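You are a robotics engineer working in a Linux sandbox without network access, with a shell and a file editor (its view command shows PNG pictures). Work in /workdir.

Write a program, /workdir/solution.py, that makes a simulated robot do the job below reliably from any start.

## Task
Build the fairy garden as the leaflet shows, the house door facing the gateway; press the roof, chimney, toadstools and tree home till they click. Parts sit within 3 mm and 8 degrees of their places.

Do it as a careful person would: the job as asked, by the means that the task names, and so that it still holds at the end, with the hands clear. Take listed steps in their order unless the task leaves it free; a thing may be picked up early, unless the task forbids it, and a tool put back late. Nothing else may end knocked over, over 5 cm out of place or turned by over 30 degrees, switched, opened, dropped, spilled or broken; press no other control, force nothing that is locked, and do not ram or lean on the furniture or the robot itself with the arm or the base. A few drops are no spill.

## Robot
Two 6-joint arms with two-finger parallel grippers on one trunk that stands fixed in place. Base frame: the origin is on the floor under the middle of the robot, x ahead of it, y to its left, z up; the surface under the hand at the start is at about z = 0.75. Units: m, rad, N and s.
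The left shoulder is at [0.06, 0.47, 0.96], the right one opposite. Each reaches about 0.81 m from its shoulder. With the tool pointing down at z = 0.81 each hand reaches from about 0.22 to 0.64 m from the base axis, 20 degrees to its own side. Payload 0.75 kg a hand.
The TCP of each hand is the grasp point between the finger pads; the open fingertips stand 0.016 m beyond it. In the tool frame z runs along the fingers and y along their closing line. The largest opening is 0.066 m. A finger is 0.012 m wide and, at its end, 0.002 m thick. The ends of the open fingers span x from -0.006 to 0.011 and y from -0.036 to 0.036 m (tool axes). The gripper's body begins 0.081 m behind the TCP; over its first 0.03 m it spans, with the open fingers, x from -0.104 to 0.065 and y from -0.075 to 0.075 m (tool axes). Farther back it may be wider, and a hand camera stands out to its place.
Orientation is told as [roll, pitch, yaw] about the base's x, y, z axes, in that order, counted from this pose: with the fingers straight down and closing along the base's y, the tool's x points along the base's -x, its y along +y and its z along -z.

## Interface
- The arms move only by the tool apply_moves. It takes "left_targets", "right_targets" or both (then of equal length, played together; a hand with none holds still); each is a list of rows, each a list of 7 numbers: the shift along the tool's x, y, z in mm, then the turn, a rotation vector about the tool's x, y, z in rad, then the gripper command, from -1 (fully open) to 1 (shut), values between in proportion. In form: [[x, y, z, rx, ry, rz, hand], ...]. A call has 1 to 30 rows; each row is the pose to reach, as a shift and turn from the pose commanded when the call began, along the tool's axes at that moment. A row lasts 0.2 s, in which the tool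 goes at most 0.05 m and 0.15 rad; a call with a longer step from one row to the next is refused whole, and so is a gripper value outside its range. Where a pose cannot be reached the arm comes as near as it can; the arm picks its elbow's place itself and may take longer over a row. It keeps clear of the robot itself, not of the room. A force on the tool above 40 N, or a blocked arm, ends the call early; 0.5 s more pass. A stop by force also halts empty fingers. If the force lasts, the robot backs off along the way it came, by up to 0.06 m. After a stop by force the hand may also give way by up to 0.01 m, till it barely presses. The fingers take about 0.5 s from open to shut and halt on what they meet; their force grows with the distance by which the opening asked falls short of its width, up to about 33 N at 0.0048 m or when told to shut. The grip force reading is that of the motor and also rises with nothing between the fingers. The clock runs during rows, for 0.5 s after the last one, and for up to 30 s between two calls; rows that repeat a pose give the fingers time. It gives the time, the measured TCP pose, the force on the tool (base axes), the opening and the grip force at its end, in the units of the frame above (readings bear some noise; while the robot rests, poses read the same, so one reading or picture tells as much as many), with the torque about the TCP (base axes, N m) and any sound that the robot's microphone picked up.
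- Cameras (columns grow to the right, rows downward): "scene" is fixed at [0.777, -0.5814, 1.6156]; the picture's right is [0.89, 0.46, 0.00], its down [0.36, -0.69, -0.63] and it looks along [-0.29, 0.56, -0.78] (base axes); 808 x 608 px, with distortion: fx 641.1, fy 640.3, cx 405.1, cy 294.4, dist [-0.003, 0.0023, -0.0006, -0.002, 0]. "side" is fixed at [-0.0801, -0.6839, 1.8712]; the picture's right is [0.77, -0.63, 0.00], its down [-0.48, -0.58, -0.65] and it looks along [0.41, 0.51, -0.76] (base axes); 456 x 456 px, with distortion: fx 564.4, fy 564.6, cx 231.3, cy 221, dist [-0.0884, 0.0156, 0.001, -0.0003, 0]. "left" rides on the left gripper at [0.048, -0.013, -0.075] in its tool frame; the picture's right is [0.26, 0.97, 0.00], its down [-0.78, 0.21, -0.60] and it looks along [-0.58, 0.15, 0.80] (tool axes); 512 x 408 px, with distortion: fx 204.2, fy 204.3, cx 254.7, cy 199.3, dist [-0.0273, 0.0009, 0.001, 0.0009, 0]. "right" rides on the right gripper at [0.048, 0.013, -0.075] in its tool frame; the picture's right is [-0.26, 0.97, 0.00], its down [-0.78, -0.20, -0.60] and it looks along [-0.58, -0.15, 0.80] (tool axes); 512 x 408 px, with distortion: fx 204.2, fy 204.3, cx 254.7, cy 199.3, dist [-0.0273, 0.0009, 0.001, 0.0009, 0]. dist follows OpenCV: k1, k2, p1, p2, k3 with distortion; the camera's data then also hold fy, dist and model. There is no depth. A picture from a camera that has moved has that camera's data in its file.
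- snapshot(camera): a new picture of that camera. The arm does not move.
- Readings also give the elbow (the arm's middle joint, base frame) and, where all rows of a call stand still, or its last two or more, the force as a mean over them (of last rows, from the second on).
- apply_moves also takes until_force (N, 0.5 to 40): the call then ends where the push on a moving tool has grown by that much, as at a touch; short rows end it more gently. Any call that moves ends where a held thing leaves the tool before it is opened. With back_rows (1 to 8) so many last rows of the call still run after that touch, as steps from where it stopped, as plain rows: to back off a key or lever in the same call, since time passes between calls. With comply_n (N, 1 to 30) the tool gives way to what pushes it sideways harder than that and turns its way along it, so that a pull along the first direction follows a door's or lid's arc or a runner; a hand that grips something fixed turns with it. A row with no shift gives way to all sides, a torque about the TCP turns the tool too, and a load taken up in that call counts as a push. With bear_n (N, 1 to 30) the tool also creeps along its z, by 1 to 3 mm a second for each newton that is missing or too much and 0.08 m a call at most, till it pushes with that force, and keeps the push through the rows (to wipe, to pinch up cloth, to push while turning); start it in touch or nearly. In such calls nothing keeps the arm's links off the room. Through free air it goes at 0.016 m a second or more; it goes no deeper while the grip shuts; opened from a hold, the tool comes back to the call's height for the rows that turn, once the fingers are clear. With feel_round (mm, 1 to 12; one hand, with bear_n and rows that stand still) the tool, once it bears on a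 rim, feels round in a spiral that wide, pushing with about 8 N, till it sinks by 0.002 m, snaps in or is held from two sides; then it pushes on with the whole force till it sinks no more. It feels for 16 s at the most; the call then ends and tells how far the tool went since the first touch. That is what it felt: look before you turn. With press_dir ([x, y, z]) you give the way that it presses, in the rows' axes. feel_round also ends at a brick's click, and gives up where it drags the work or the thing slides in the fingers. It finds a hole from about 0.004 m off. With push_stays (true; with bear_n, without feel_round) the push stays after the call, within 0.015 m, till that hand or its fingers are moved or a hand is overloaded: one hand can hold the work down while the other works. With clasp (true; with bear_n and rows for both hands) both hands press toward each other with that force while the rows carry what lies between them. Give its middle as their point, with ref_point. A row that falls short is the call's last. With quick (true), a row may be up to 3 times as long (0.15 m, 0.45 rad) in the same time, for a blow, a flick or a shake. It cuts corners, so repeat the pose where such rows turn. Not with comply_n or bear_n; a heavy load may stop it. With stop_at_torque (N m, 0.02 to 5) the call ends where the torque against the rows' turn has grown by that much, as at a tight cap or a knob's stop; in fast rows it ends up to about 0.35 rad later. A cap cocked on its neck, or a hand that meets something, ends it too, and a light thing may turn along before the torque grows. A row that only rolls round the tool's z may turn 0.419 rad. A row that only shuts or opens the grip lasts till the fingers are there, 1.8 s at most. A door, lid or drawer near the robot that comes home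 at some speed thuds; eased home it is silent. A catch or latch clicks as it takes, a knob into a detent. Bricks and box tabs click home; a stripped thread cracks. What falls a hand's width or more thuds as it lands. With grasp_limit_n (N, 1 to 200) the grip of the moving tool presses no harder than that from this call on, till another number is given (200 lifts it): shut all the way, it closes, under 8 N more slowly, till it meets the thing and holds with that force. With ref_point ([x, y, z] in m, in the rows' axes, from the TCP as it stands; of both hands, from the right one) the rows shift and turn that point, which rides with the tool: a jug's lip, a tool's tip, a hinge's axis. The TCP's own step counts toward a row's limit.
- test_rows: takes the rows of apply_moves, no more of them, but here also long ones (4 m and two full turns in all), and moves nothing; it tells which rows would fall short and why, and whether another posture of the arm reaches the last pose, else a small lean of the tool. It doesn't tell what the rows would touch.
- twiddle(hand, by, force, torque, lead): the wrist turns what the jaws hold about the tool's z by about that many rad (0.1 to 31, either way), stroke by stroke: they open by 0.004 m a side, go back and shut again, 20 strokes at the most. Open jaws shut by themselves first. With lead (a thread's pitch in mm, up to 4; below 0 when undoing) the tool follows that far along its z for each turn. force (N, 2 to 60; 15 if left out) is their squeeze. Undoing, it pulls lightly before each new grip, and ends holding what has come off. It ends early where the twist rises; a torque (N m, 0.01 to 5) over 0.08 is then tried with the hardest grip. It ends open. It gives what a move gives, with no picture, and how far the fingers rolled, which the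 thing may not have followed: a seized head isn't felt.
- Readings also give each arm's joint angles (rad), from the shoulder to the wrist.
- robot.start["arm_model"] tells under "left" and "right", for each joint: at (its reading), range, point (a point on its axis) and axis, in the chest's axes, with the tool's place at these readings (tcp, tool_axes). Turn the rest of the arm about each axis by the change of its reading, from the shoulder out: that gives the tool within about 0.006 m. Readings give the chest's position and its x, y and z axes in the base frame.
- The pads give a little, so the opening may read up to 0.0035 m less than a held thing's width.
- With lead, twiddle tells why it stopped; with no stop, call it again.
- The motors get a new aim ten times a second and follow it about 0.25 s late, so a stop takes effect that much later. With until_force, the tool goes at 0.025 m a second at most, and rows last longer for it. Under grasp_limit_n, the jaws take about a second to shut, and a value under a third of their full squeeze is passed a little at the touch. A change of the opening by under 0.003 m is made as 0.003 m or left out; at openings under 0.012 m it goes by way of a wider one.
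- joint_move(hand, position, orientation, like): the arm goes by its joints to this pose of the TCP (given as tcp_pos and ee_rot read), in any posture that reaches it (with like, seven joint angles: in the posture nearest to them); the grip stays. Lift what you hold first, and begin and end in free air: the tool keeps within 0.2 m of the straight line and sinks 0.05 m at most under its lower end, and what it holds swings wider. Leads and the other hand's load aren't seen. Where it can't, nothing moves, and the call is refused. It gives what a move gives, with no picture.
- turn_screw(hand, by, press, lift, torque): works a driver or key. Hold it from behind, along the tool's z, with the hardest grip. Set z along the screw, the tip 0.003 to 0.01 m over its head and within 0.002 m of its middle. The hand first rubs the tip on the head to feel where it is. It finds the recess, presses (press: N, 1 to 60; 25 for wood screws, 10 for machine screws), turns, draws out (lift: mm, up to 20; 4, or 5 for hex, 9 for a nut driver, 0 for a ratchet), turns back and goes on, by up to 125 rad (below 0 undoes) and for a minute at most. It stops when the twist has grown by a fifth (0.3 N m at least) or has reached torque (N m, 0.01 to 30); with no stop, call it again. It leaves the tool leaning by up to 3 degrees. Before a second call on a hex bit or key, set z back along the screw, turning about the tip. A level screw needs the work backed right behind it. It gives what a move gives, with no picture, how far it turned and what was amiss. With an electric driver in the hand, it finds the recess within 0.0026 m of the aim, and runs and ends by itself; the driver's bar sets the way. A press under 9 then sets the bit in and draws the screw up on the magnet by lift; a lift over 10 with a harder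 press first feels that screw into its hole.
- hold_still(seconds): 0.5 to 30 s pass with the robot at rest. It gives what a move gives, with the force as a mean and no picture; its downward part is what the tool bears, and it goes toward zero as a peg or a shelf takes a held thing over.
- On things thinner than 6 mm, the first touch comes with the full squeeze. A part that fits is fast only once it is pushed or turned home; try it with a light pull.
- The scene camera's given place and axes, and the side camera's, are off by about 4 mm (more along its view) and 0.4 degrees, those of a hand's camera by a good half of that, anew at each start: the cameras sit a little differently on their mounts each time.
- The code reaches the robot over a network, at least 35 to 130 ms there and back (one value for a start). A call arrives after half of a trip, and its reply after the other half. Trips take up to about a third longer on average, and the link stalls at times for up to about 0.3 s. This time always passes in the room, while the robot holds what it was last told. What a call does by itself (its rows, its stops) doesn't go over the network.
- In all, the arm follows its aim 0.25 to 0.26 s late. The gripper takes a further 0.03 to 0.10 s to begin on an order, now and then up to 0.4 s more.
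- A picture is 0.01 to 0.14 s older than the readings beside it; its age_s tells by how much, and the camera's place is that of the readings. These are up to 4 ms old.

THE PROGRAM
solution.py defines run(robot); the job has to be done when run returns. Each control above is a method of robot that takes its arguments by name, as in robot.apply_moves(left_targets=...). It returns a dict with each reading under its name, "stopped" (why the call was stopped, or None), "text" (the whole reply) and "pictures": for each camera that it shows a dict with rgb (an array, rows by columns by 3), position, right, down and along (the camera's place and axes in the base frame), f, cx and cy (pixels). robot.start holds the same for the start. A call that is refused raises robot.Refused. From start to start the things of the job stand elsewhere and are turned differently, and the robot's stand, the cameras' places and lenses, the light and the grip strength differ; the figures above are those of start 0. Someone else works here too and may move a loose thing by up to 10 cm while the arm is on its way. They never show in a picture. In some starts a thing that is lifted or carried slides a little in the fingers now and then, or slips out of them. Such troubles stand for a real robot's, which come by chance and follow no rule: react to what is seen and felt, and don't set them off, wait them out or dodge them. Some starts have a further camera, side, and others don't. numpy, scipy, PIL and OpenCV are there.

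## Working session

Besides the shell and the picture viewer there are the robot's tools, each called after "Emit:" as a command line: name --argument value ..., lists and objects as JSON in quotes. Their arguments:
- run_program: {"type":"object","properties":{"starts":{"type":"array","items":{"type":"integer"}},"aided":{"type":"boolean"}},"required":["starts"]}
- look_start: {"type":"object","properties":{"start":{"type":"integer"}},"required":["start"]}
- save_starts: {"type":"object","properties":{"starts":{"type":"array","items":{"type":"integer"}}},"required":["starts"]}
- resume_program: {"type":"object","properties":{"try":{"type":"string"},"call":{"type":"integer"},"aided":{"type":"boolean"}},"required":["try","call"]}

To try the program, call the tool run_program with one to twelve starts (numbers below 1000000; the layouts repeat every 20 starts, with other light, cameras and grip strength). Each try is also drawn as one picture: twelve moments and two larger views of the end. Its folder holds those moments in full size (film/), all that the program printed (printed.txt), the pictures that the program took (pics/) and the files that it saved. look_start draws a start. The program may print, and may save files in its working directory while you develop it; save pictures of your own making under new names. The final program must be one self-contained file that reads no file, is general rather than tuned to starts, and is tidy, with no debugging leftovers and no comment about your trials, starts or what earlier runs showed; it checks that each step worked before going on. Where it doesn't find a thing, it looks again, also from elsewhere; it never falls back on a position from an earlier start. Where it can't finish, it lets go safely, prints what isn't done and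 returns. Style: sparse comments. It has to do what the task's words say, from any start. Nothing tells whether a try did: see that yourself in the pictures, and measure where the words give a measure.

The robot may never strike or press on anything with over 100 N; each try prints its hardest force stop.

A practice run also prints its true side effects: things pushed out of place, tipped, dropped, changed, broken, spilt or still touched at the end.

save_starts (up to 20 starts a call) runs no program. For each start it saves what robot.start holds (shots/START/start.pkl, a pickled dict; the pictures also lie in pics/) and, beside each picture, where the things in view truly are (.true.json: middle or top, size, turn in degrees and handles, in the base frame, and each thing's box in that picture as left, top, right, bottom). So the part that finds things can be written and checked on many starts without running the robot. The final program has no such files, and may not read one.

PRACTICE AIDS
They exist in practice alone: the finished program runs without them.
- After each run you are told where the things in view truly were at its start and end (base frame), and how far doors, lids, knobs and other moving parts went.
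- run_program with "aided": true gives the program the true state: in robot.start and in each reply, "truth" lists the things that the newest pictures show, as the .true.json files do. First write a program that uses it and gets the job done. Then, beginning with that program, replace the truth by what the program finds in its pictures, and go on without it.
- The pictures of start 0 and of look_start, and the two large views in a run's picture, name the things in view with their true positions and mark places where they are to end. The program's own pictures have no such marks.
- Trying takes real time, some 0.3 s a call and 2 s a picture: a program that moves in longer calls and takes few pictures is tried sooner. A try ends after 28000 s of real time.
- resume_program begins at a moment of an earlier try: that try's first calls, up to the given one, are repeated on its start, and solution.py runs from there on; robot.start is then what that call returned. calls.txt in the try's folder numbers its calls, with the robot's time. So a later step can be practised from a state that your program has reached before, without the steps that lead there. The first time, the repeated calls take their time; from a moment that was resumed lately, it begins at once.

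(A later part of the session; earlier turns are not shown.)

```bash
cd /workdir; cat src/i_scout.py
```

```text
# ---------------------------------------------------------------- knowing where things are

# the left hand's round over the table, which the right hand mirrors: x, y, z, azimuth, tilt
ROUND = np.array([(0.38, 0.36, 0.92, -1.2, -0.4), (0.38, 0.12, 0.92, -0.8, -0.4), (0.38, 0.2, 0.98, 0, -0.4),
                  (0.5, 0.2, 0.92, 0.8, -0.4), (0.5, 0.36, 0.92, 0.4, -0.4), (0.56, 0.44, 0.92, 0.4, -0.2),
                  (0.62, 0.2, 0.92, 0, 0.4), (0.62, 0.2, 0.92, -0.8, 0.4)])
PLAINEST_FIRST = ["roof", "red cap", "square stone", "three-sided stone", "flower pot", "tree", "house", "round stone",
                  "block", "orange cap", "chimney", "tall stalk", "short stalk", *RACKED]
COMBED = box((0.3, 0.5, 0.68), np.arange(-0.4, 0.6, 0.19), [TABLE])
PLAIN, SURE, LIKELY = 1.15, 0.85, 0.6
ARM_DOUBT = 1.8 * MM, 0.005


def grounded(shape, pose):
    return shifted(pose, (TABLE - place(pose, shape.corners)[:, 2].min()) * Z)


def door_votes(view, pose, others):
    """For each turn of the house by 2 degrees, how well the blue door and the windows' dark frames show on its wall."""
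    degrees, heights = np.meshgrid(np.arange(0, 360, 2), np.arange(18, 47))
    aside = 180 - np.abs(180 - degrees)
    across, up = (aside - 62) / 2.4, heights - 34.7
    frames = (np.hypot(across, up) < 5.9) & ((np.hypot(across, up) > 4.6) | (np.minimum(np.abs(across), np.abs(up)) < 0.5))
    points, normals = house_wall(degrees.ravel(), heights.ravel())
    points, normals = place(pose, points * MM), normals @ pose[:3, :3].T
    pixels, facing = view.project(points), np.sum(unit(view.eye - points) * normals, 1)
    shown = np.interp(facing, (0.15, 0.45), (0, 1)) * view.inside(pixels) * ~screened(view.eye, points, view.screens + others)
    wall, shown = np.log(view.sample(pixels.reshape(*degrees.shape, 2)).clip(0) + 5), shown.reshape(degrees.shape)
    blue = wall[..., 2] - wall[..., 0]
    blue = np.clip((blue - np.percentile(blue[shown >= shown.max() / 2], 30)) / 0.4 - 0.5, 0, 1)
    lines = np.clip(cv2.morphologyEx(wall[..., 0], cv2.MORPH_BLACKHAT, np.ones((5, 5))) / 0.4, 0, 1)
    lines, frames = (cv2.GaussianBlur(np.float32(each), (0, 0), 1) for each in (lines, frames))
    pairs = ((aside < 19) & (heights < 42), 2 * blue - 1), (6 * frames, lines - 0.35 * frames.max())
    return sum(np.array([np.sum(np.roll(pattern, k, 1) * shown * seen) for k in range(180)]) for pattern, seen in pairs)


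class Scout(Hands):
    def __init__(self, robot):
        super().__init__(robot)
        shapes = {"saucer": SAUCER, "rack": RACK, "leaflet": LEAFLET}
        self.named = {name: Thing(name, shape) for name, shape in shapes.items()}
        self.named["block"] = Thing("block", BLOCK.shape, BLOCK)
        self.named.update({name: Thing(name, kind.shape, kind, clicks) for name, kind, *_, clicks in STEPS})
        self.things = list(self.named.values())
        self.saucer, self.rack = self.named["saucer"], self.named["rack"]
        for name, spot in RACKED.items():
            self.named[name].base, self.named[name].seat = self.rack, spot
        self.sightings, self.marks, self.overview = [], [], []
        self.lost = self.astray = True

    def learn(self, view, fit, moved=False):
        """Calibrates the arms by one more sighting of the saucer."""
        if fit is None or fit.score < 0.6 or fit.count < 50:
            return False
        if moved:
            self.marks.append(frame(about(Z, heading(fit.pose[:3, 0])), np.r_[fit.pose[:2, 3], TABLE]))
        self.sightings.append((view.arm.hand, view.readings, len(self.marks) - 1, inverse(fit.pose) @ view.pose,
                               sighting_weight(view, fit)))
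        self.marks = calibrate(self.arms, self.sightings, self.marks)
        self.saucer.settle(self.marks[-1])
        return True

    def garden(self):
        """The saucer with the parts that sit in it."""
        return Group([(SAUCER, np.eye(4))] + [(thing.shape, inverse(self.saucer.pose) @ thing.pose)
                                              for thing in self.known(self.saucer) if thing.root is self.saucer])

    def fit_saucer(self, view, shift, turning):
        pose, others = self.saucer.pose, self.others(*(thing for thing in self.things if thing.root is self.saucer))
        fit = seek(self.garden(), pose, camera_spread(view, pose, shift, turning), [view], others)
        fitted(self.saucer, [view], pose, fit)  # dev
        return fit

    def sweep(self, arm):
        side, views = 1 if arm.hand == "left" else -1, []
        arm.open(OPEN)
        arm.bias = np.zeros(6)
        for x, y, z, azimuth, tilt in ROUND * (1, side, 1, side, 1):
            arm.swing(pointing([x, y, z], azimuth, tilt))
            views.append(self.look(arm))
        arm.swing(forward(arm.hand, PARKED[arm.hand]))
        return views

    def survey(self):
        """Both hands look over the whole table; calibrates them and finds everything that lies loose."""
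        views, moved = [], True
        for arm in self.arms.values():
            self.park(arm)
        for arm in self.arms.values():
            own = self.sweep(arm)
            fit, first = find_saucer(own, self.garden())
            if self.learn(first, fit, moved):
                moved = False
                for view in sorted(own, key=lambda view: norm(view.eye - self.saucer.middle)):
                    self.renew(view)
                    if view is not first:
                        self.learn(view, self.fit_saucer(view, 0.004, 0.025))
            views += own
        if moved:
            raise Mishap("the saucer isn't to be seen")
        for view in views:
            self.renew(view)
        loose = [self.named[name] for name in PLAINEST_FIRST if self.named[name].base is None]
        for thing in loose:
            thing.lose()
        self.find_fixtures(views)
        self.overview, self.lost, self.astray = views, False, False
        self.find_loose(loose)
        missing = [thing for thing in loose if thing.seat is None and thing.kind is not BLOCK]
        if missing:
            self.overview += self.comb(sorted(COMBED, key=lambda spot: spot[1]))
            self.find_loose(missing)

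    def comb(self, spots):
        """A look down on each of the spots, from the left and the right in turn."""
        views = []
        for k, spot in enumerate(spots):
            arm = self.nearest(spot)
            self.park(self.other(arm))
            dislike = sloping(1.15, heading(spot - SHOULDER[arm.hand]) + 0.7 * (-1) ** k)
            if self.vantage(arm, spot + lathe((0.05, 0.03), sides=6), 0.22, dislike):
                views.append(self.look(arm))
        return views

    def find_loose(self, loose):
        """Finds these parts where they lie on the table, and takes a closer look where there is doubt."""
        survey, doubtful = Survey(self.overview, self.others()), []
        for thing in loose:
            leads = [(rating, pose) for rating, pose in survey.find(thing.kind, self.others()) if rating > LIKELY]
            for rating, pose in leads[:1]:
                log("found", thing.name, rating, pose[:3, 3] / MM, np.degrees(np.arccos(pose[2, 2])), *(r for r, _ in leads[1:2]))  # dev
                thing.askew = False
                if thing.kind is not BLOCK or rating > SURE:
                    thing.settle(grounded(thing.shape, pose))
                if thing.kind is not BLOCK and (rating < SURE or rating < PLAIN and len(leads) > 1 and rating < leads[1][0] + 0.25):
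                    doubtful.append((thing, leads))
        block, roof = self.named["block"], self.named["roof"]
        if block.seat is None and roof.seat is not None and roof.base is None:
            block.settle(frame(pos=np.r_[roof.middle[:2], TABLE]))
        for thing, leads in doubtful:
            self.follow_up(thing, leads)

    def follow_up(self, part, leads):
        for rating, pose in leads[:3]:
            part.settle(pose)
            if rating > LIKELY and self.study(part):
                return
        part.settle(None)

    def rummage(self, part, views, count, also=()):
        """Leads to a part that may lean on something, or lie on the lawn or the rack."""
        others = self.others(part, self.saucer, self.rack)
        survey = Survey(views, others, supports=[(thing.shape, thing.pose) for thing in (self.saucer, self.rack)])
        leads = survey.find(part.kind, others, count, True, also)
        log("rummage", part.name, *(x for r, p in leads[:3] for x in (r, place(p, part.shape.middle)[0] / MM, np.degrees(np.arccos(p[2, 2])))))  # dev
        return leads

    def search(self, part):
        """Looks for a part that has gone astray: round the spot where it was last, then everywhere."""
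        if part.last is not None:
            views = self.comb(part.last * (1, 1, 0) + level(polygon(0.04, 4), TABLE))
            self.follow_up(part, self.rummage(part, views, 4) if views else [])
        if part.seat is None:
            self.survey()
        if part.seat is None:
            self.follow_up(part, self.rummage(part, self.overview, 6))
        if part.seat is None:
            raise Mishap(f"the {part.name} isn't to be seen")

    def find_fixtures(self, views):
        """Finds the rack, the leaflet and whatever large things stand about."""
        others = [(thing.shape, thing.pose) for thing in self.known() if thing.root is self.saucer]
        survey = Survey(views, others, 0.015)
        laden = rack_shape(*(place(thing.seat, piece) for thing in self.things if thing.base is self.rack for piece in thing.shape.pieces))
        for thing, fit in ((self.rack, find_rack(survey, laden, others)), (self.named["leaflet"], find_leaflet(survey, others))):
            log(thing.name, fit and fit.score)  # dev
            if fit and fit.score > (0.3 if thing.seat is None else 0.5):
                thing.settle(grounded(thing.shape, fit.pose))
            elif thing.seat is None:
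                raise Mishap(f"the {thing.name} isn't to be seen")
        self.things = list(self.named.values())
        for shape in survey.clutter(self.others()):
            self.things.append(Thing("clutter", shape))
            self.things[-1].settle(frame(pos=TABLE * Z))

    def circle_saucer(self):
        """Both hands look at the saucer from several sides, which finds it anew and calibrates them there."""
        moved = True
        for arm in (arm for arm in self.arms.values() if not self.held(arm)):
            self.park(self.other(arm))
            arm.bias = np.zeros(6)
            for aside, elevation, distance in ((0, 1.2, 0.28), (1.1, 0.9, 0.2), (0.5, 0.6, 0.2), (-0.5, 0.7, 0.18), (-1.1, 1.0, 0.22)):
                dislike = sloping(elevation, heading(self.saucer.middle - SHOULDER[arm.hand]) + aside)
                if self.vantage(arm, place(self.saucer.pose, lathe((80, LAWN), sides=6) * MM), distance, dislike, [self.saucer]):
                    view = self.look(arm)
                    fit = find_saucer([view], self.garden())[0] if moved else self.fit_saucer(view, 0.004, 0.02)
                    moved = not self.learn(view, fit, moved) and moved
        self.lost = self.astray = moved
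        if moved:
            raise Mishap("the saucer isn't where it was")

    def locate(self, *arms):
        """A picture by each arm, whose place is corrected by the saucer in it; the saucer may have crept, too."""
        for arm in arms:
            arm.bias = np.zeros(6)
        views, found = [self.look(arm) for arm in arms], {}
        for view in views:
            fit = self.fit_saucer(view, 0.002, 0.008)
            if fit.score < 0.6:
                fit = max(fit, self.fit_saucer(view, 0.005, 0.02), key=lambda fit: fit.score - 0.02 * fit.surprise)
            if fit.score > 0.45 and fit.count > 20:
                found[view] = fit.pose
        if not found:
            self.astray = True
            raise Mishap("the saucer isn't where it was")
        crept = np.mean([gap(self.saucer.pose, pose) for pose in found.values()], 0)
        self.saucer.settle(twisted(self.saucer.pose, crept * (0.2, 0.2, 0, 0, 0, 0.2)))
        for view, pose in found.items():
            view.arm.correct(self.saucer.pose @ inverse(pose))
            self.renew(view)
        return views

    def triangulate(self, views, doubts):
        """Fits the garden, the doubted things and the arms to the views at once; gives each thing's pose and score."""
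        garden = [thing for thing in self.known() if thing.root is self.saucer]
        doubts = {**{thing: thing.doubt(0.5, 0.7) * (thing is not self.saucer) for thing in garden}, **doubts}
        owners, terms, scores = [view.arm for view in views] + list(doubts), [], dict.fromkeys(doubts, 0)
        for view, (thing, doubt) in product(views, doubts.items()):
            pose, others, blocks = thing.pose, self.others(thing), {thing: doubt}
            if len(view.outline(thing.shape, pose, others, thing.shape.detail)[0]) < 15:
                continue
            for arm, sign in ((view.arm, -1), (thing.base, 1)):
                if isinstance(arm, Arm):
                    blocks[arm] = blocks.get(arm, 0) + sign * spread(*ARM_DOUBT, (arm.pose - pose)[:3, 3])
            basis = np.hstack([blocks.get(owner, np.zeros((6, 6))) for owner in owners])
            fit = seek(thing.shape, pose, basis, [view], others)
            fitted(thing, [view], pose, fit)  # dev
            scores[thing] = max(scores[thing], fit.score * min(1, fit.count / 30))
            if fit.score > 0.5:
                terms.append((basis, gap(pose, fit.pose), firmness(thing.shape, fit, view.eye)))
        x = fuse(*map(np.array, zip(*terms))) if terms else np.zeros(6 * len(owners))
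        x = dict(zip(owners, x.reshape(-1, 6)))
        for view in views:
            view.arm.correct(twisted(view.arm.pose, spread(*ARM_DOUBT) @ x[view.arm]) @ inverse(view.arm.pose))
            self.renew(view)
        return {thing: (twisted(thing.pose, doubt @ x[thing]), scores[thing]) for thing, doubt in doubts.items()}

    def regain(self, part, views):
        """Searches for a held part that may have turned or slid between the fingers."""
        arm, others, before = part.base, self.others(part), part.gripped
        pad, axes = arm.pose @ frame(pos=(PAD, 0, TIP - 4 * MM)), arm.pose[:3, :3]
        poses = pad @ frame(about(Y, np.radians(np.arange(-60, 61, 4)))) @ inverse(pad) @ part.pose
        paints = [likeness(tinted(view, bare(view, self.others())), part.kind.colours) for view in views]
        found = scan(part.shape, poses, views, others, shifts(0.01, 0.00125)[:, (0, 2, 1)] @ axes.T, paints)
        fits = [self.refit(part, views, (1, 0.7, 1), (1, 2, 1), axes, pose) for pose in [part.pose] + [pose for _, pose in found[:4]]]
        ratings = [fit.score + scan(part.shape, [fit.pose], views, others, shifts(MM, MM), paints)[0][0] for fit in fits]
        log("  regain", *ratings, gap(part.pose, fits[np.argmax(ratings)].pose) @ np.kron(np.eye(2), axes) / MM)  # dev
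        if max(ratings) > ratings[0] + 0.05:
            part.settle(fits[np.argmax(ratings)].pose, arm)
            part.gripped = part.seat
        return part.gripped is not before

    def freedom(self, thing):
        """By how many degrees a loose thing's tilt and heading may be off."""
        if thing.kind in (ROOF, TREE) or thing.askew:
            return 5, 5, 5 * (thing.kind is not ROOF)
        return 0.5, 0.5, 5 if thing.kind is None or thing.kind.period(thing.pose) else 0

    def study(self, part):
        """Looks closely at a loose part, from more sides if need be, and brings it and its neighbours up to date."""
        arm, views, best = self.nearest(part.middle), [], (0, None, None)
        bearing, before = heading(part.middle - SHOULDER[arm.hand]), part.pose
        self.park(self.other(arm))
        for distance, elevation, azimuth in ((0.14, 1.2, None), (0.21, 1.3, None), (0.15, 0.85, bearing + 1), (0.15, 0.85, bearing - 1)):
            if best[0] > PLAIN or not self.vantage(arm, part.corners[::3], distance, sloping(elevation, azimuth), [part]):
                continue
            view, others = self.look(arm), self.others(part)
            views.append(view)
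            self.refresh_around(part, view)
            found = [(rating, norm(place(pose, part.shape.middle)[0] - part.middle) > 0.025, pose)
                     for rating, pose in Survey([view], others).find(part.kind, others, 3)]
            log("study", part.name, *(f"{r:.2f}/{norm(place(p, part.shape.middle)[0] - part.middle) / MM:.0f}" for r, _, p in found[:5]))  # dev
            rating, moved, pose = max(found, key=lambda option: option[0] - 0.25 * option[1], default=(0, False, None))
            if rating - 0.25 * moved > max(SURE, best[0]):
                part.settle(pose)
                best = (SURE if moved else rating), pose, view
        leads = self.rummage(part, views, 2, [part.middle]) if views and best[0] < PLAIN else []
        part.askew = bool(leads) and leads[0][0] > max(SURE, best[0] + 0.12)
        if not part.askew and best[0] < SURE:
            part.lose()
            return False
        part.settle(leads[0][1] if part.askew else best[1])
        self.examine(arm, part, views[-1] if part.askew else best[2], before)
        return True

    def refresh_around(self, part, view):
        for thing in self.known(part):
            near = norm((thing.middle - part.middle)[:2]) < thing.shape.radius + 0.08
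            if near and thing.base is None and not thing.askew and (thing.kind or thing is self.rack):
                fit = self.refit(thing, [view], (5, 5, 1.5), (0.5, 0.5, self.freedom(thing)[2] if thing.kind else 1))
                if fit.score > 0.55 and fit.count > 30:
                    thing.settle(grounded(thing.shape, fit.pose))

    def examine(self, arm, part, view, before):
        """Fits a part closely, and finds out what doesn't show at a glance: a stalk's ends, the door, what the roof stands on."""
        if not part.askew:
            part.settle(self.refit(part, [view], (2, 2, 2), self.freedom(part)).pose)
            sight, lift = part.middle - view.eye, part.corners[:, 2].min() - TABLE
            part.settle(shifted(part.pose, -lift * sight / sight[2]))
        if part.kind in STALKS:
            along = part.pose[:3, 2] @ before[:3, 2]
            part.ends *= np.sign(along) * (abs(along) > 0.9)
            self.tell_ends(part, [view])
            for aside in (1.57, -1.57, 0.8):
                dislike = sloping(0.9, heading(part.pose[:3, 2]) + aside)
                if part.ends < 0.1 and self.vantage(arm, part.corners[::3], 0.115, dislike, [part]):
                    self.tell_ends(part, [self.look(arm)])
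        elif part.kind is HOUSE:
            self.find_door(arm, part, view)
        elif part.kind is ROOF:
            self.find_pedestal(arm, part)

    def tell_ends(self, stalk, views):
        """Adds to the evidence on which end is the foot; true if that has changed."""
        for view in views:
            fit = self.refit(stalk, [view], (2, 2, 2), (2, 2, 3))
            fits = [self.refit(stalk, [view], (0.5, 0.5, 0.5), (1, 1, 1), pose=pose) for pose in (fit.pose, stalk.reversed(fit.pose))]
            stalk.ends += (fits[0].score - fits[1].score) * (fit.count > 40)
            log("  ends", stalk.ends, *(fit.score for fit in fits))  # dev
        swapped, stalk.ends = stalk.ends < 0, abs(stalk.ends)
        if swapped:
            stalk.settle(stalk.reversed(stalk.pose), stalk.base)
        return swapped

    def find_pedestal(self, arm, roof):
        """If the roof may stand on its block, looks under it for the way that the block is turned."""
        block = self.named["block"]
        if block.seat is None or norm((block.middle - roof.middle)[:2]) < 0.02:
            foot = roof.pose[:3, 3] * (1, 1, 0) + TABLE * Z
            if self.vantage(arm, foot + lathe((0.02, 0.008), sides=6), 0.14, sloping(0.4), [roof, block]):
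                view = self.look(arm)
                seen = self.refit(roof, [view], (3, 3, 7), (1, 1, 0)).pose
                others = self.others(roof, block) + [(roof.shape, seen)]
                paints = [likeness(tinted(view, bare(view, others)), BLOCK.colours)]
                poses = yawed(seen[:3, 3], frame(pos=-9 * MM * Z), 0.06, np.pi / 2)
                score, pose = scan(PEDESTAL, poses, [view], others, shifts(0.002, 0.001), paints)[0]
                log("pedestal", score, np.degrees(heading(pose[:3, 0])), seen[:3, 3] / MM, foot / MM)  # dev
                if score > 0.25:
                    block.shape = PEDESTAL
                    block.settle(frame(pose[:3, :3], foot))
                    roof.settle(frame(pos=foot + 9 * MM * Z))

    def door_turn(self, house, pose, views):
        """By how much the house is turned from this pose, or None if its wall doesn't tell."""
        spots = [self.refit(house, [view], (4, 4, 3), (1, 1, 0), pose=pose).pose for view in views]
        votes = sum(door_votes(view, spot, self.others(house)) for view, spot in zip(views, spots))
        best = votes.argmax()
        log("  door", 2 * best, votes[best], np.roll(votes, -best)[8:-7].max())  # dev
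        return wrap(np.radians(2 * best)) if votes[best] > np.roll(votes, -best)[8:-7].max() + 25 else None

    def find_door(self, arm, house, view):
        views, first = [view], heading(house.middle - view.eye)
        for aside in (0, 1.5, -1.5, 3):
            if self.vantage(arm, house.corners[::3], 0.15, sloping(0.75, first + aside), [house]):
                views.append(self.look(arm))
                angle = self.door_turn(house, house.pose, views)
                if angle is not None:
                    turned = house.pose @ frame(about(Z, angle))
                    return house.settle(self.refit(house, views[-1:], (2, 2, 1), (0.3, 0.3, 2), pose=turned).pose)
```

```bash
cd /workdir; sed -n 1,270p src/j_build.py
```

```text
# ---------------------------------------------------------------- building

BAY = np.array([0.365, 0.02, TABLE])
SPOTS = box(np.arange(0.27, 0.62, 0.03), np.arange(-0.33, 0.42, 0.03), [TABLE])
EASY = 5.0
SEARCH = level(np.vstack([np.zeros((3, 2)), polygon(1.2, 4), polygon(2.2, 6, phase=0.5)]), 0) * MM


def lane_gap(points, start, end):
    """How near the points come to the level line from start to end."""
    way = (end - start)[:2]
    offsets = (points - start)[:, :2]
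    return norm(offsets - np.outer(np.clip(offsets @ way / max(way @ way, 1e-9), 0, 1), way)).min()


class Builder(Scout):
    def __init__(self, robot):
        super().__init__(robot)
        self.moored, self.upset = None, False

    # ------------------------------------------------------------ planning

    def spots(self, part, room, rest):
        """Poses in which the part could be laid down that way, on a few roomy spots."""
        radii = np.maximum(part.shape.radius + np.array([-0.04, -0.025, -0.01, 0.01, 0.03, 0.05]), 0)
        rings = lathe(*product(radii, [0]), sides=16)
        taken = (room.sunk(SPOTS[:, None] + rings)[..., 2] > 0).reshape(len(SPOTS), len(radii), -1).mean(2)
        cost = taken @ (300, 300, 300, 100, 3, 2) + 3 * norm((SPOTS - BAY) * (1, 0.5, 0)) + norm(SPOTS - part.middle)
        for _ in range(7):
            spot = SPOTS[cost.argmin()]
            if cost.min() < 6:
                yield from yawed(spot, rest, np.pi / 8, part.kind.period(rest) or 0.1)
            cost[norm(SPOTS - spot) < 0.08] = np.inf

    def plan(self, part, goal, reserved=()):
        """The part's next move: to its goal or, if that is awkward, to a spot on the table from where it is easier."""
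        kind, room = part.kind, self.room(part)

        def costs(pose):
            return {hand: grasp_costs(hand, kind, pose, room) for hand in HANDS}

        def best(taking, leaving):
            return min((plain_move(hand, kind, taking[hand], leaving[hand]) for hand in HANDS), key=lambda move: move.cost)

        taking = costs(part.pose)
        leaving = {hand: np.where(kind.grasps[2] < 1.5, cost, np.inf) for hand, cost in costs(goal).items()}
        move = best(taking, leaving)
        cost = np.inf if reserved else move.cost
        log("direct", part.name, move.hand, move.cost, *(f"{hand} {taking[hand].min():.1f} {leaving[hand].min():.1f}" for hand in HANDS))  # dev
        if cost > EASY:
            spots = list(self.spots(part, self.room(part, reserved=reserved), kind.rests[0]))
            if min(each.min() for each in taking.values()) > BLOCKED:
                wedged = min((wedged_move(hand, kind, part.pose, taking[hand], room) for hand in HANDS), key=lambda move: move.cost)
                log("  wedged", wedged.hand, wedged.cost, gap(np.eye(4), wedged.slant) / MM, wedged.width, wedged.opening)  # dev
                if wedged.cost < min(each.min() for each in taking.values()):
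                    cost, move, wedged.spots = 0, wedged, spots
            for pose in spots if cost else ():
                there = costs(pose)
                first = best(taking, there)
                total = first.cost + (0 if reserved else 2) + min(best(there, leaving).cost, BLOCKED / 2 if reserved else np.inf)
                if total < cost:
                    cost, move, first.spots = total, first, [pose]
            log("  via", move.hand, cost, move.cost, move.spots and move.spots[0][:3, 3] / MM)  # dev
            for hands in (HANDS, HANDS[::-1]) if not reserved else ():
                if taking[hands[0]].min() + leaving[hands[1]].min() + 8 < cost:
                    passing = passing_move(hands, kind, taking[hands[0]], leaving[hands[1]], room)
                    log("  passing", hands[0], passing.cost, passing.meeting and passing.meeting[0][:3, 3] / MM)  # dev
                    if passing.cost + 7 < cost:
                        cost, move = passing.cost + 7, passing
        if reserved and not move.spots and move.cost < BLOCKED:
            raise Mishap(f"there is no room to lay the {part.name} down")
        return move

    def take(self, part, goal, reserved=()):
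        """Finds the part, frees it if need be and picks it up; lays it down again if that is the plan."""
        if part.seat is None:
            self.search(part)
        for rakes_left in (4, 3, 2, 1, 0):
            if part.base is None and not self.study(part):
                raise Mishap(f"the {part.name} isn't where it was")
            move = self.plan(part, goal, reserved)
            if move.cost < BLOCKED or part.base or not rakes_left or not self.rake(part):
                break
        if move.cost > BLOCKED + 8 or reserved and not move.spots:
            raise Mishap(f"the {part.name} can't be gripped")
        self.pick(part, move)
        if move.spots:
            self.put(part, move.spots)
        elif move.meeting:
            self.hand_over(part, *move.meeting)

    # ------------------------------------------------------------ taking and leaving

    def hover(self, arm, tool, width):
        """Goes to a pose short of the tool's, with the fingers as wide as there is room for."""
        room, best = self.room(), (np.inf, None, None)
        for back, up, opening in product((BACK, 0.06), (0, 0.015, 0.035), (OPEN, (OPEN + width) / 2, width)):
            pose = shifted(backed(tool, back), up * Z)
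            near = np.clip(room.sunk(place(pose, skin(opening)))[:, 2].max() + 10, 0, None)
            cost = strain(solve(arm.hand, pose)) + 0.3 * near + 30 * (back + up + OPEN - opening)
            best = min(best, (cost, pose, opening), key=lambda option: option[0])
        if best[1] is None:
            raise Mishap("out of reach")
        if not self.held(self.other(arm)):
            self.park(self.other(arm))
        arm.open(best[2])
        self.travel(arm, solve(arm.hand, best[1]))

    def reach(self, arm, tool, opening):
        arm.fingers(opening)
        arm.go(backed(tool, 0.03), step=0.012, ease=(1,))
        arm.go(backed(tool, 0.012), step=0.009, learn=1)
        arm.approach(np.eye(4), tool, tool[:3, 2])

    def aim(self, arm, part, grasp, opening):
        """Hovers short of the grasp, corrects the arm by a look at the part and gives the part's pose."""
        self.hover(arm, part.pose @ grasp, opening)
        view = self.look(arm)
        fit = self.refit(part, [view], (4, 4, 3), np.multiply(self.freedom(part), 0.6))
        if fit.score < 0.45:
            if part.base is self.rack:
                if part.missed:
                    part.lose()
                self.lost = part.missed = not part.missed
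            raise Mishap(f"the {part.name} has moved")
        seen = place(fit.pose, part.shape.middle)[0]
        shift, sight = part.middle - seen, seen - view.eye
        # the apparent size tells the height less well than the arm does, save for a roof that may stand on its block
        trusted = shift[2] if part.kind is ROOF else np.clip(shift[2] / 2, -2.5 * MM, 2.5 * MM)
        arm.correct(frame(pos=shift - (shift[2] - trusted) * sight / sight[2]))
        log("  aim", fit.score, shift / MM)  # dev
        return shifted(fit.pose, shift)

    def rake(self, part):
        """Draws a part away from what it lies against with the shut fingertips, if they get at it."""
        cost, hand, tool, way = raking(part.shape, part.pose, self.room(part))
        log("rake", hand, cost, way, (place(tool, np.array([PAD, 0, TIP]))[0] - part.middle) / MM)  # dev
        if cost > BLOCKED + 8:
            return False
        arm, grasp = self.arms[hand], inverse(part.pose) @ tool
        self.reach(arm, self.aim(arm, part, grasp, 0) @ grasp, 0)
        arm.go(shifted(arm.pose, 0.02 * way), step=0.003, learn=0)
        arm.go(shifted(arm.pose, 0.03 * Z), step=0.01)
        part.settle(shifted(part.pose, 0.012 * way))
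        return True

    def grip(self, part, move, pose):
        """Shuts the fingers on the part, which is at this pose."""
        arm, tool = self.arms[move.hand], pose @ move.grasp
        self.reach(arm, tool @ move.slant, move.opening)
        arm.close_in(move.width)
        off = gap(np.eye(4), inverse(tool) @ arm.pose)
        arm.fingers(0)
        log("pick", part.name, arm.hand, "tilt", np.degrees(np.arccos(-tool[2, 2])), "off", off / MM, "width", arm.width / MM, move.width / MM)  # dev
        if abs(arm.width + 1.2 * MM - move.width) > 3.5 * MM:
            self.let_go(arm, move.opening)
            raise Mishap(f"the {part.name} isn't between the fingers")
        part.base, part.askew = arm, False
        part.seat = part.gripped = inverse(move.grasp @ twisted(np.eye(4), off * (1, 0, 1, 0, 1, 0)))

    def pick(self, part, move):
        arm, support = self.arms[move.hand], part.base
        self.grip(part, move, self.aim(arm, part, move.grasp @ move.slant, move.opening))
        taken = arm.pose
        arm.go(shifted(taken, 0.025 * Z), step=0.01)
        if support and not self.stays(support, arm):
            arm.go(taken, step=0.008)
            part.settle(support.pose @ RACKED[part.name], support)
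            self.let_go(arm, move.opening)
            self.lost = True
            raise Mishap(f"the {part.name} sticks in the rack")

    def hand_over(self, part, pose, move):
        giver, taker = part.base, self.arms[move.hand]
        self.travel(giver, solve(giver.hand, pose @ inverse(part.seat)))
        self.measure_grip(part, [self.look(giver)])
        self.hover(taker, part.pose @ move.grasp, move.opening)
        fit = self.refit(part, [self.look(taker)], (4, 4, 4), (2, 2, 2))
        log("  meet", fit.score, fit.count, gap(part.pose, fit.pose) / MM)  # dev
        if fit.score < 0.45:
            raise Mishap(f"the {part.name} has slipped in the fingers")
        self.grip(part, move, fit.pose)
        self.let_go(giver, opening_for(giver.width + 2 * MM))
        self.park(giver)

    def stays(self, support, arm):
        fit = self.refit(support, [self.look(arm)], (4, 4, 1.5), (0.3, 0.3, 1))
        log("  stays", fit.score, fit.count, fit.surprise, gap(support.pose, fit.pose) / MM)  # dev
        return fit.score > 0.35 or fit.count < 60

    def let_go(self, arm, opening):
        arm.relax()
        arm.fingers(opening)
        arm.go(backed(arm.pose, BACK), step=0.012)

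    def berth(self, part, poses, turns=None):
        """The pose among these, or their like, in which the held part is best left; and the cost of that."""
        poses = np.reshape(poses, (-1, 1, 4, 4)) @ part.kind.turns[:turns if part.kind.even else 1]
        tools = shifted(poses, 2 * MM * Z) @ inverse(part.seat)
        costs = tool_costs(part.base.hand, tools, opening_for(part.base.width), self.room())
        return poses.reshape(-1, 4, 4)[costs.argmin()], costs.min()

    def put(self, part, spots=None):
        """Lays the held part down in one of these poses, else wherever there is room, else just as it hangs."""
        arm, room = part.base, self.room()
        hanging = resting(part.shape, DOWN @ part.seat[:3, :3])
        for poses in (spots or [], *(list(self.spots(part, room, rest)) for rest in (part.kind.rests[0], hanging))):
            pose, cost = self.berth(part, poses) if poses else (None, np.inf)
            if cost < BLOCKED + 8:
                break
        if cost == np.inf:
            raise Mishap(f"there is no room to lay the {part.name} down")
        self.park(self.other(arm))
        self.travel(arm, solve(arm.hand, shifted(pose, 0.025 * Z) @ inverse(part.seat)))
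        arm.go(shifted(pose, 0.008 * Z) @ inverse(part.seat), step=0.01, learn=1)
        arm.approach(part.seat, shifted(pose, -0.003 * Z))
        log("put", part.name, gap(pose, part.pose) / MM, arm.force)  # dev
        part.settle(grounded(part.shape, part.pose))
        self.let_go(arm, opening_for(arm.width + 2 * MM))

    # ------------------------------------------------------------ the saucer

    def mind_saucer(self):
        """Sees to it that the saucer is known and stands where both hands reach all of it."""
        for _ in range(4):
            if self.lost:
                self.empty_hands()
                self.survey()
            elif self.astray:
                self.circle_saucer()
            if self.moored is not None and norm((self.saucer.middle - self.moored)[:2]) < 0.025:
                return
            self.empty_hands()
            self.fetch_saucer()
        raise Mishap("the saucer can't be brought within reach")

    def fetch_saucer(self):
        """Pulls the saucer by its rim toward the bay, if that is worth it, after clearing its way."""
        start, best = self.saucer.pose[:3, 3], (np.inf, None, None)
        around = [thing for thing in self.known(self.saucer) if thing.base is None]
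        outlines = [np.vstack([np.linspace(hull, np.roll(hull, 1, 0), 8).reshape(-1, 3) for hull in
                               [thing.corners[ConvexHull(thing.corners[:, :2]).vertices]]]) for thing in around]
        for spot in [start, *(BAY + shifts(0.075, 0.015) + 0.055 * X)]:
            blocking = [thing for thing, outline in zip(around, outlines)
                        if lane_gap(outline, start, spot) < min(0.146, lane_gap(outline, start, start) - 0.002)]
            cost = (norm((spot - BAY) / 0.03) ** 2 + 3 * (spot is not start)
                    + sum(50 if thing.kind in (None, BLOCK) else 1.5 for thing in blocking))
            best = min(best, (cost, spot, blocking), key=lambda option: option[0])
        _, spot, blocking = best
        log("bay", start / MM, spot / MM, best[0], [thing.name for thing in blocking])  # dev
        if spot is not start:
            end = shifted(self.saucer.pose, spot - start)
            lane = [np.vstack([centre + lathe((0.145, 0.03)) for centre in (start, spot)])]
            for part in blocking:
                self.take(part, end @ frame(pos=0.03 * Z), lane)
            self.drag(end)
        self.moored, self.astray = spot, True

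    def drag(self, end):
        start, room, best = self.saucer.pose, self.room(self.saucer), (np.inf, None, None)
        way = unit(end[:3, 3] - start[:3, 3])
        for arm, side, tilt in product(self.arms.values(), (1, -1), np.arange(-0.6, 0.65, 0.1)):
            grasp = (inverse(start) @ pointing(start[:3, 3] + 0.1234 * way + 0.0325 * Z, heading(way) + side * np.pi / 2, tilt)
                     @ frame(pos=(-PAD, 0, 0.002 - TIP)))
            tools = np.array([start, end]) @ grasp
            cost = np.sum(strain(solve(arm.hand, tools)) + room.crowding(tools, np.full(2, 0.022))) + 3 * tilt ** 2
            best = min(best, (cost, arm, grasp), key=lambda option: option[0])
        _, arm, grasp = best
```

```bash
cd /workdir; sed -n 271,530p src/j_build.py
```

```text
        if arm is None:
            raise Mishap("the saucer is out of reach")
        self.hover(arm, start @ grasp, 0.022)
        self.locate(arm)
        self.reach(arm, start @ grasp, 0.022)
        arm.close_in(0.006)
        arm.fingers(0)
        log("rim", arm.hand, best[0], arm.width / MM, gap(start @ grasp, arm.pose) / MM)  # dev
        try:
            for _ in range(2 if 2 * MM < arm.width < 10 * MM else 0):
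                pull = np.clip(norm(gap(arm.pose, end @ grasp)[:2]) / MM, 0, 10)
                arm.go(end @ grasp, step=0.015, learn=0, forces=np.outer((0.5, 1), pull * way))
                log("  dragged", gap(end @ grasp, arm.pose) / MM, arm.force, arm.width / MM)  # dev
                if norm(gap(end @ grasp, arm.pose)[:2]) < 0.015:
                    break
        finally:
            self.saucer.settle(shifted(start, gap(start @ grasp, arm.pose)[:3] * (1, 1, 0)))
            self.astray = True
            self.let_go(arm, 0.022)

    # ------------------------------------------------------------ fitting a part

    def measure_grip(self, part, views):
        """Finds how the part sits in the fingers; gives its doubt that is left, and whether it has turned."""
        arm, part.seat = part.base, part.gripped
        axes, slack, turned = arm.pose[:3, :3], ((2, 0.7, 2), (0.7, 1.2 if part.kind.steady else 3, 0.7)), False
        if part.kind is HOUSE:
            angle = self.door_turn(part, part.pose, views) or 0
            if abs(angle) > 0.08:
                part.gripped, turned = part.seat @ frame(about(Z, angle)), True
            part.seat, up = part.gripped, part.pose[:3, 2]
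            axes, slack = np.c_[np.cross(axes[:, 1], up), axes[:, 1], up], (slack[0], (0.7, 1.2, 3))
        fit = self.refit(part, views[:1], *slack, axes)
        turned |= bool((fit.score < 0.65 or fit.surprise > 4) and self.regain(part, views))
        if part.kind in STALKS and part.ends < 0.3 and self.tell_ends(part, views):
            part.gripped, turned = part.seat, True
        return part.doubt(*slack, axes), turned

    def sight(self, part, base, seat, cameras):
        """Measures where the held part is, and gives the true pose of its seat on the base."""
        arm, goal, views = part.base, base.pose @ seat, self.locate(*cameras)
        doubt, turned = self.measure_grip(part, views)
        found = self.triangulate(views, {part: doubt})
        pose, score = found[part]
        log("  in hand", round(score, 2), gap(part.pose, pose) @ np.kron(np.eye(2), arm.pose[:3, :3]) / MM, gap(base.pose, found[base][0])[:3] / MM)  # dev
        if score < 0.45:
            raise Mishap(f"the {part.name} has slipped in the fingers")
        part.settle(pose, arm)
        if turned and self.berth(part, goal, 1)[1] > BLOCKED + 10:
            raise Mishap(f"the {part.name} has turned in the fingers")
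        return found[base][0] @ seat

    def enter(self, part, base, seat, depth, cameras):
        """Tries gently for the hole, a little farther aside after each miss; gives how far the part is from home."""
        arm = part.base
        goal = self.sight(part, base, seat, cameras)
        for aside in SEARCH:
            def over(height):
                return shifted(goal, aside + (depth + height * MM) * Z)

            for height in (22, 14):
                arm.go(over(height) @ inverse(part.seat), step=0.006, learn=1)
            arm.approach(part.seat, over(7))
            goal = self.sight(part, base, seat, cameras)
            off = gap(over(7), part.pose)
            if norm(off[:2]) > 3.5 * MM or norm(off[3:]) > 0.05 or off[2] < -4 * MM:
                log("  again", off / MM)  # dev
                continue
            arm.approach(part.seat, over(1))
            log("  at", aside[:2] / MM, gap(over(0), part.pose) / MM, report(self, part))  # dev
            for steer in (0.4, 0, 0):
                arm.creep(part.seat, over(0), -Z, STEP, steer)
            left = gap(goal, part.pose)[2]
            log("  in", gap(goal, part.pose) / MM, arm.force)  # dev
            if left < depth - 3 * MM or arm.clicks > 0:
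                return left
            arm.go(shifted(arm.pose, 0.012 * Z), step=0.006)
        raise Mishap(f"the {part.name} doesn't go in")

    def insert(self, part, base, seat, depth):
        arm, watcher = part.base, self.other(part.base)
        goal, cost = self.berth(part, base.pose @ seat)
        if cost > BLOCKED + 8:
            return self.put(part)
        seat, entry = inverse(base.pose) @ goal, shifted(goal, depth * Z)
        self.park(watcher)
        self.travel(arm, solve(arm.hand, shifted(entry, 0.018 * Z) @ inverse(part.seat)))
        points = place(entry, lathe((0.008, 0.003), (0.008, 0.012), (0.02, 0.003), sides=6))
        bearing = heading(points.mean(0) - arm.camera(arm.q)[:3, 3])
        cameras = [arm, watcher][:1 + self.vantage(watcher, points, 0.15, crosswise(bearing), [part, base])]
        arm.clicks = 0
        left = self.enter(part, base, seat, depth, cameras)
        part.settle(base.pose @ seat, base)
        part.checked, part.pressed = False, 0
        arm.press(range(8, 28, 3) if part.clicks else [4], max(left, 0) + 3 * MM)
        self.let_go(arm, opening_for(arm.width + 2 * MM))
        part.clicked = arm.clicks > 0
        self.check(part, cameras)

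    def inspect(self, part, views):
        """The fitted part's true pose, and how well it shows there."""
        pose, score = self.triangulate(views, {part: part.doubt((1, 1, 2), (1.5, 1.5, 3))})[part]
        if part.kind is HOUSE:
            angle = self.door_turn(part, pose, views)
            pose, score = (pose, 0) if angle is None else (pose @ frame(about(Z, angle * (abs(angle) > 0.08))), score)
        log("  left", part.clicked, round(score, 2), gap(part.pose, pose) / MM, report(self, part))  # dev
        return pose, score

    def sits(self, part, views):
        """Whether the views show the part in its place, and its pose in them."""
        proud = 2.5 * MM if part.pressed > 1 and not part.clicked else 8 * MM
        limits = (3.5 * MM, proud, 0.15, np.inf) if part.clicks else (2.5 * MM, 2.5 * MM, 0.09, 0.05 if part.kind is HOUSE else 0.1)
        pose, score = self.inspect(part, views)
        shift, turning = place(pose, part.shape.middle)[0] - part.middle, gap(part.pose, pose)[3:]
        errors = norm(shift[:2]), shift[2], norm(turning[:2]), abs(turning[2]) * (not part.kind.round)
        return score > 0.55 and np.all(np.less(errors, limits)), pose

    def watch(self, points, distance, bearing, without):
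        """Brings the cameras to two sides of the points; gives the arms that got there."""
        cameras = []
        for arm in self.arms.values():
            dislike = crosswise(bearing) if cameras else sloping(0.75, bearing)
            cameras += [arm] * self.vantage(arm, points, distance, dislike, without)
        return cameras

    def check(self, part, cameras=()):
        """Makes sure that the part sits in its place, by more looks if need be; if not, it counts as loose again."""
        for aside in (0, -0.6, 0.7):
            if aside or not cameras:
                cameras = self.watch(part.corners[::3], 0.15, heading(part.middle - SHOULDER["left"]) + aside, [part])
            part.checked, pose = self.sits(part, self.locate(*cameras))
            if part.checked:
                return
        if not any(thing.base is part for thing in self.things):
            part.settle(pose)
            part.clicked, part.askew = False, True
        raise Mishap(f"the {part.name} doesn't sit right")

    def press_home(self, part):
        """Presses on the part's top with both fingertips."""
        corners, room = part.shape.corners, self.room(part)
        top = place(part.pose, corners[norm(corners[:, :2]) > 2.8 * MM, 2].max() * Z)[0]
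        tools = pointing(top, *np.array(list(product(np.arange(24) * np.pi / 12, (-0.2, 0, 0.2)))).T) @ frame(pos=(-PAD, 0, -TIP))
        costs = np.array([tool_costs(hand, tools, 0.012, room) + 20 * (1 + tools[:, 2, 2]) for hand in HANDS])
        if costs.min() > BLOCKED:
            raise Mishap(f"the {part.name} can't be pressed")
        hand, best = np.unravel_index(costs.argmin(), costs.shape)
        arm = self.arms[HANDS[hand]]
        self.hover(arm, tools[best], 0.007)
        seen = place(self.inspect(part, self.locate(arm))[0] @ inverse(part.pose), top)[0]
        self.reach(arm, shifted(tools[best], seen - top - MM * Z), 0.007)
        arm.clicks, part.checked = 0, False
        arm.press(range(8, 33, 4), 8 * MM)
        self.let_go(arm, 0.007)
        part.clicked, part.pressed = arm.clicks > 0, part.pressed + 1
        self.check(part, [arm])

    def install(self, part, base, seat, depth):
        for _ in range(7):
            self.mind_saucer()
            if isinstance(part.base, Arm):
                self.insert(part, base, seat, depth)
            elif part.base is not base:
                self.empty_hands()
                self.take(part, base.pose @ seat)
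            elif not part.checked:
                self.check(part)
            elif not part.home:
                self.press_home(part)
            else:
                return
        raise Mishap(f"the {part.name} can't be brought home")

    def review(self):
        """Looks the whole garden over; a part that doesn't show in its place has to be checked again."""
        self.empty_hands()
        self.mind_saucer()
        capped = [thing.base for thing in self.things if thing.checked and thing.base.kind in STALKS]
        doubted = [thing for thing in self.things if thing.checked and thing not in capped]
        for aside in (0.5, -0.5, 0):
            if doubted:
                bearing = heading(self.saucer.middle - SHOULDER["left"]) + aside
                views = self.locate(*self.watch(np.array([part.middle for part in doubted]), 0.2, bearing, doubted))
                doubted = [part for part in doubted if not self.sits(part, views)[0]]
        log("doubted", [part.name for part in doubted])  # dev
        for part in doubted:
            part.checked = False

    def empty_hands(self):
        for arm in self.arms.values():
            for part in self.held(arm):
                self.put(part)

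    def recover(self):
        """Brings both hands clear after a mishap."""
        for arm in self.arms.values():
            arm.relax()
            for part in self.held(arm) if arm.width < 2 * MM else ():
                part.lose()
            if norm(arm.joints - PARKED[arm.hand]) > 0.2:
                if not self.held(arm):
                    arm.fingers(opening_for(arm.width))
                arm.follow(arm.between(arm.joints, raised(arm.hand, arm.joints, 0.03), 0.4))
        for arm in self.arms.values():
            self.park(arm)

    def persist(self, tries, action, *arguments):
        for _ in range(tries):
            try:
                if self.upset:
                    self.recover()
                self.upset = False
                action(*arguments)
                return True
            except Mishap as mishap:
                log("MISHAP", mishap)  # dev
                self.upset = True
                self.lost |= "force" in str(mishap) or "blocked" in str(mishap)
        return False

    def begin(self):
        for arm in self.arms.values():
            arm.swing(forward(arm.hand, PARKED[arm.hand]))

    def undone(self):
        return [name for name, *_ in STEPS if not self.named[name].home]

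    def build(self):
        for attempt in range(3 * self.persist(5, self.mind_saucer)):
            for name, _, base, seat, depth, _ in STEPS:
                if name in self.undone() and base not in self.undone():
                    checkpoint(self, name)  # dev
                    self.persist(4, self.install, self.named[name], self.named[base], seat, depth * MM)
            if attempt < 2:
                checkpoint(self, "review")  # dev
                self.persist(3, self.review)
            if not self.undone():
                return

    def end(self):
        self.persist(3, self.empty_hands)
        for arm in self.arms.values():
            self.persist(3, self.park, arm)


def run(robot):
    cv2.setNumThreads(1)
    builder = Builder(robot)
    try:
        builder.persist(3, builder.begin)
        builder.build()
    finally:
        builder.end()
    undone = builder.undone()
    print("Not done: " + ", ".join(undone) if undone else "The garden is built.")
```

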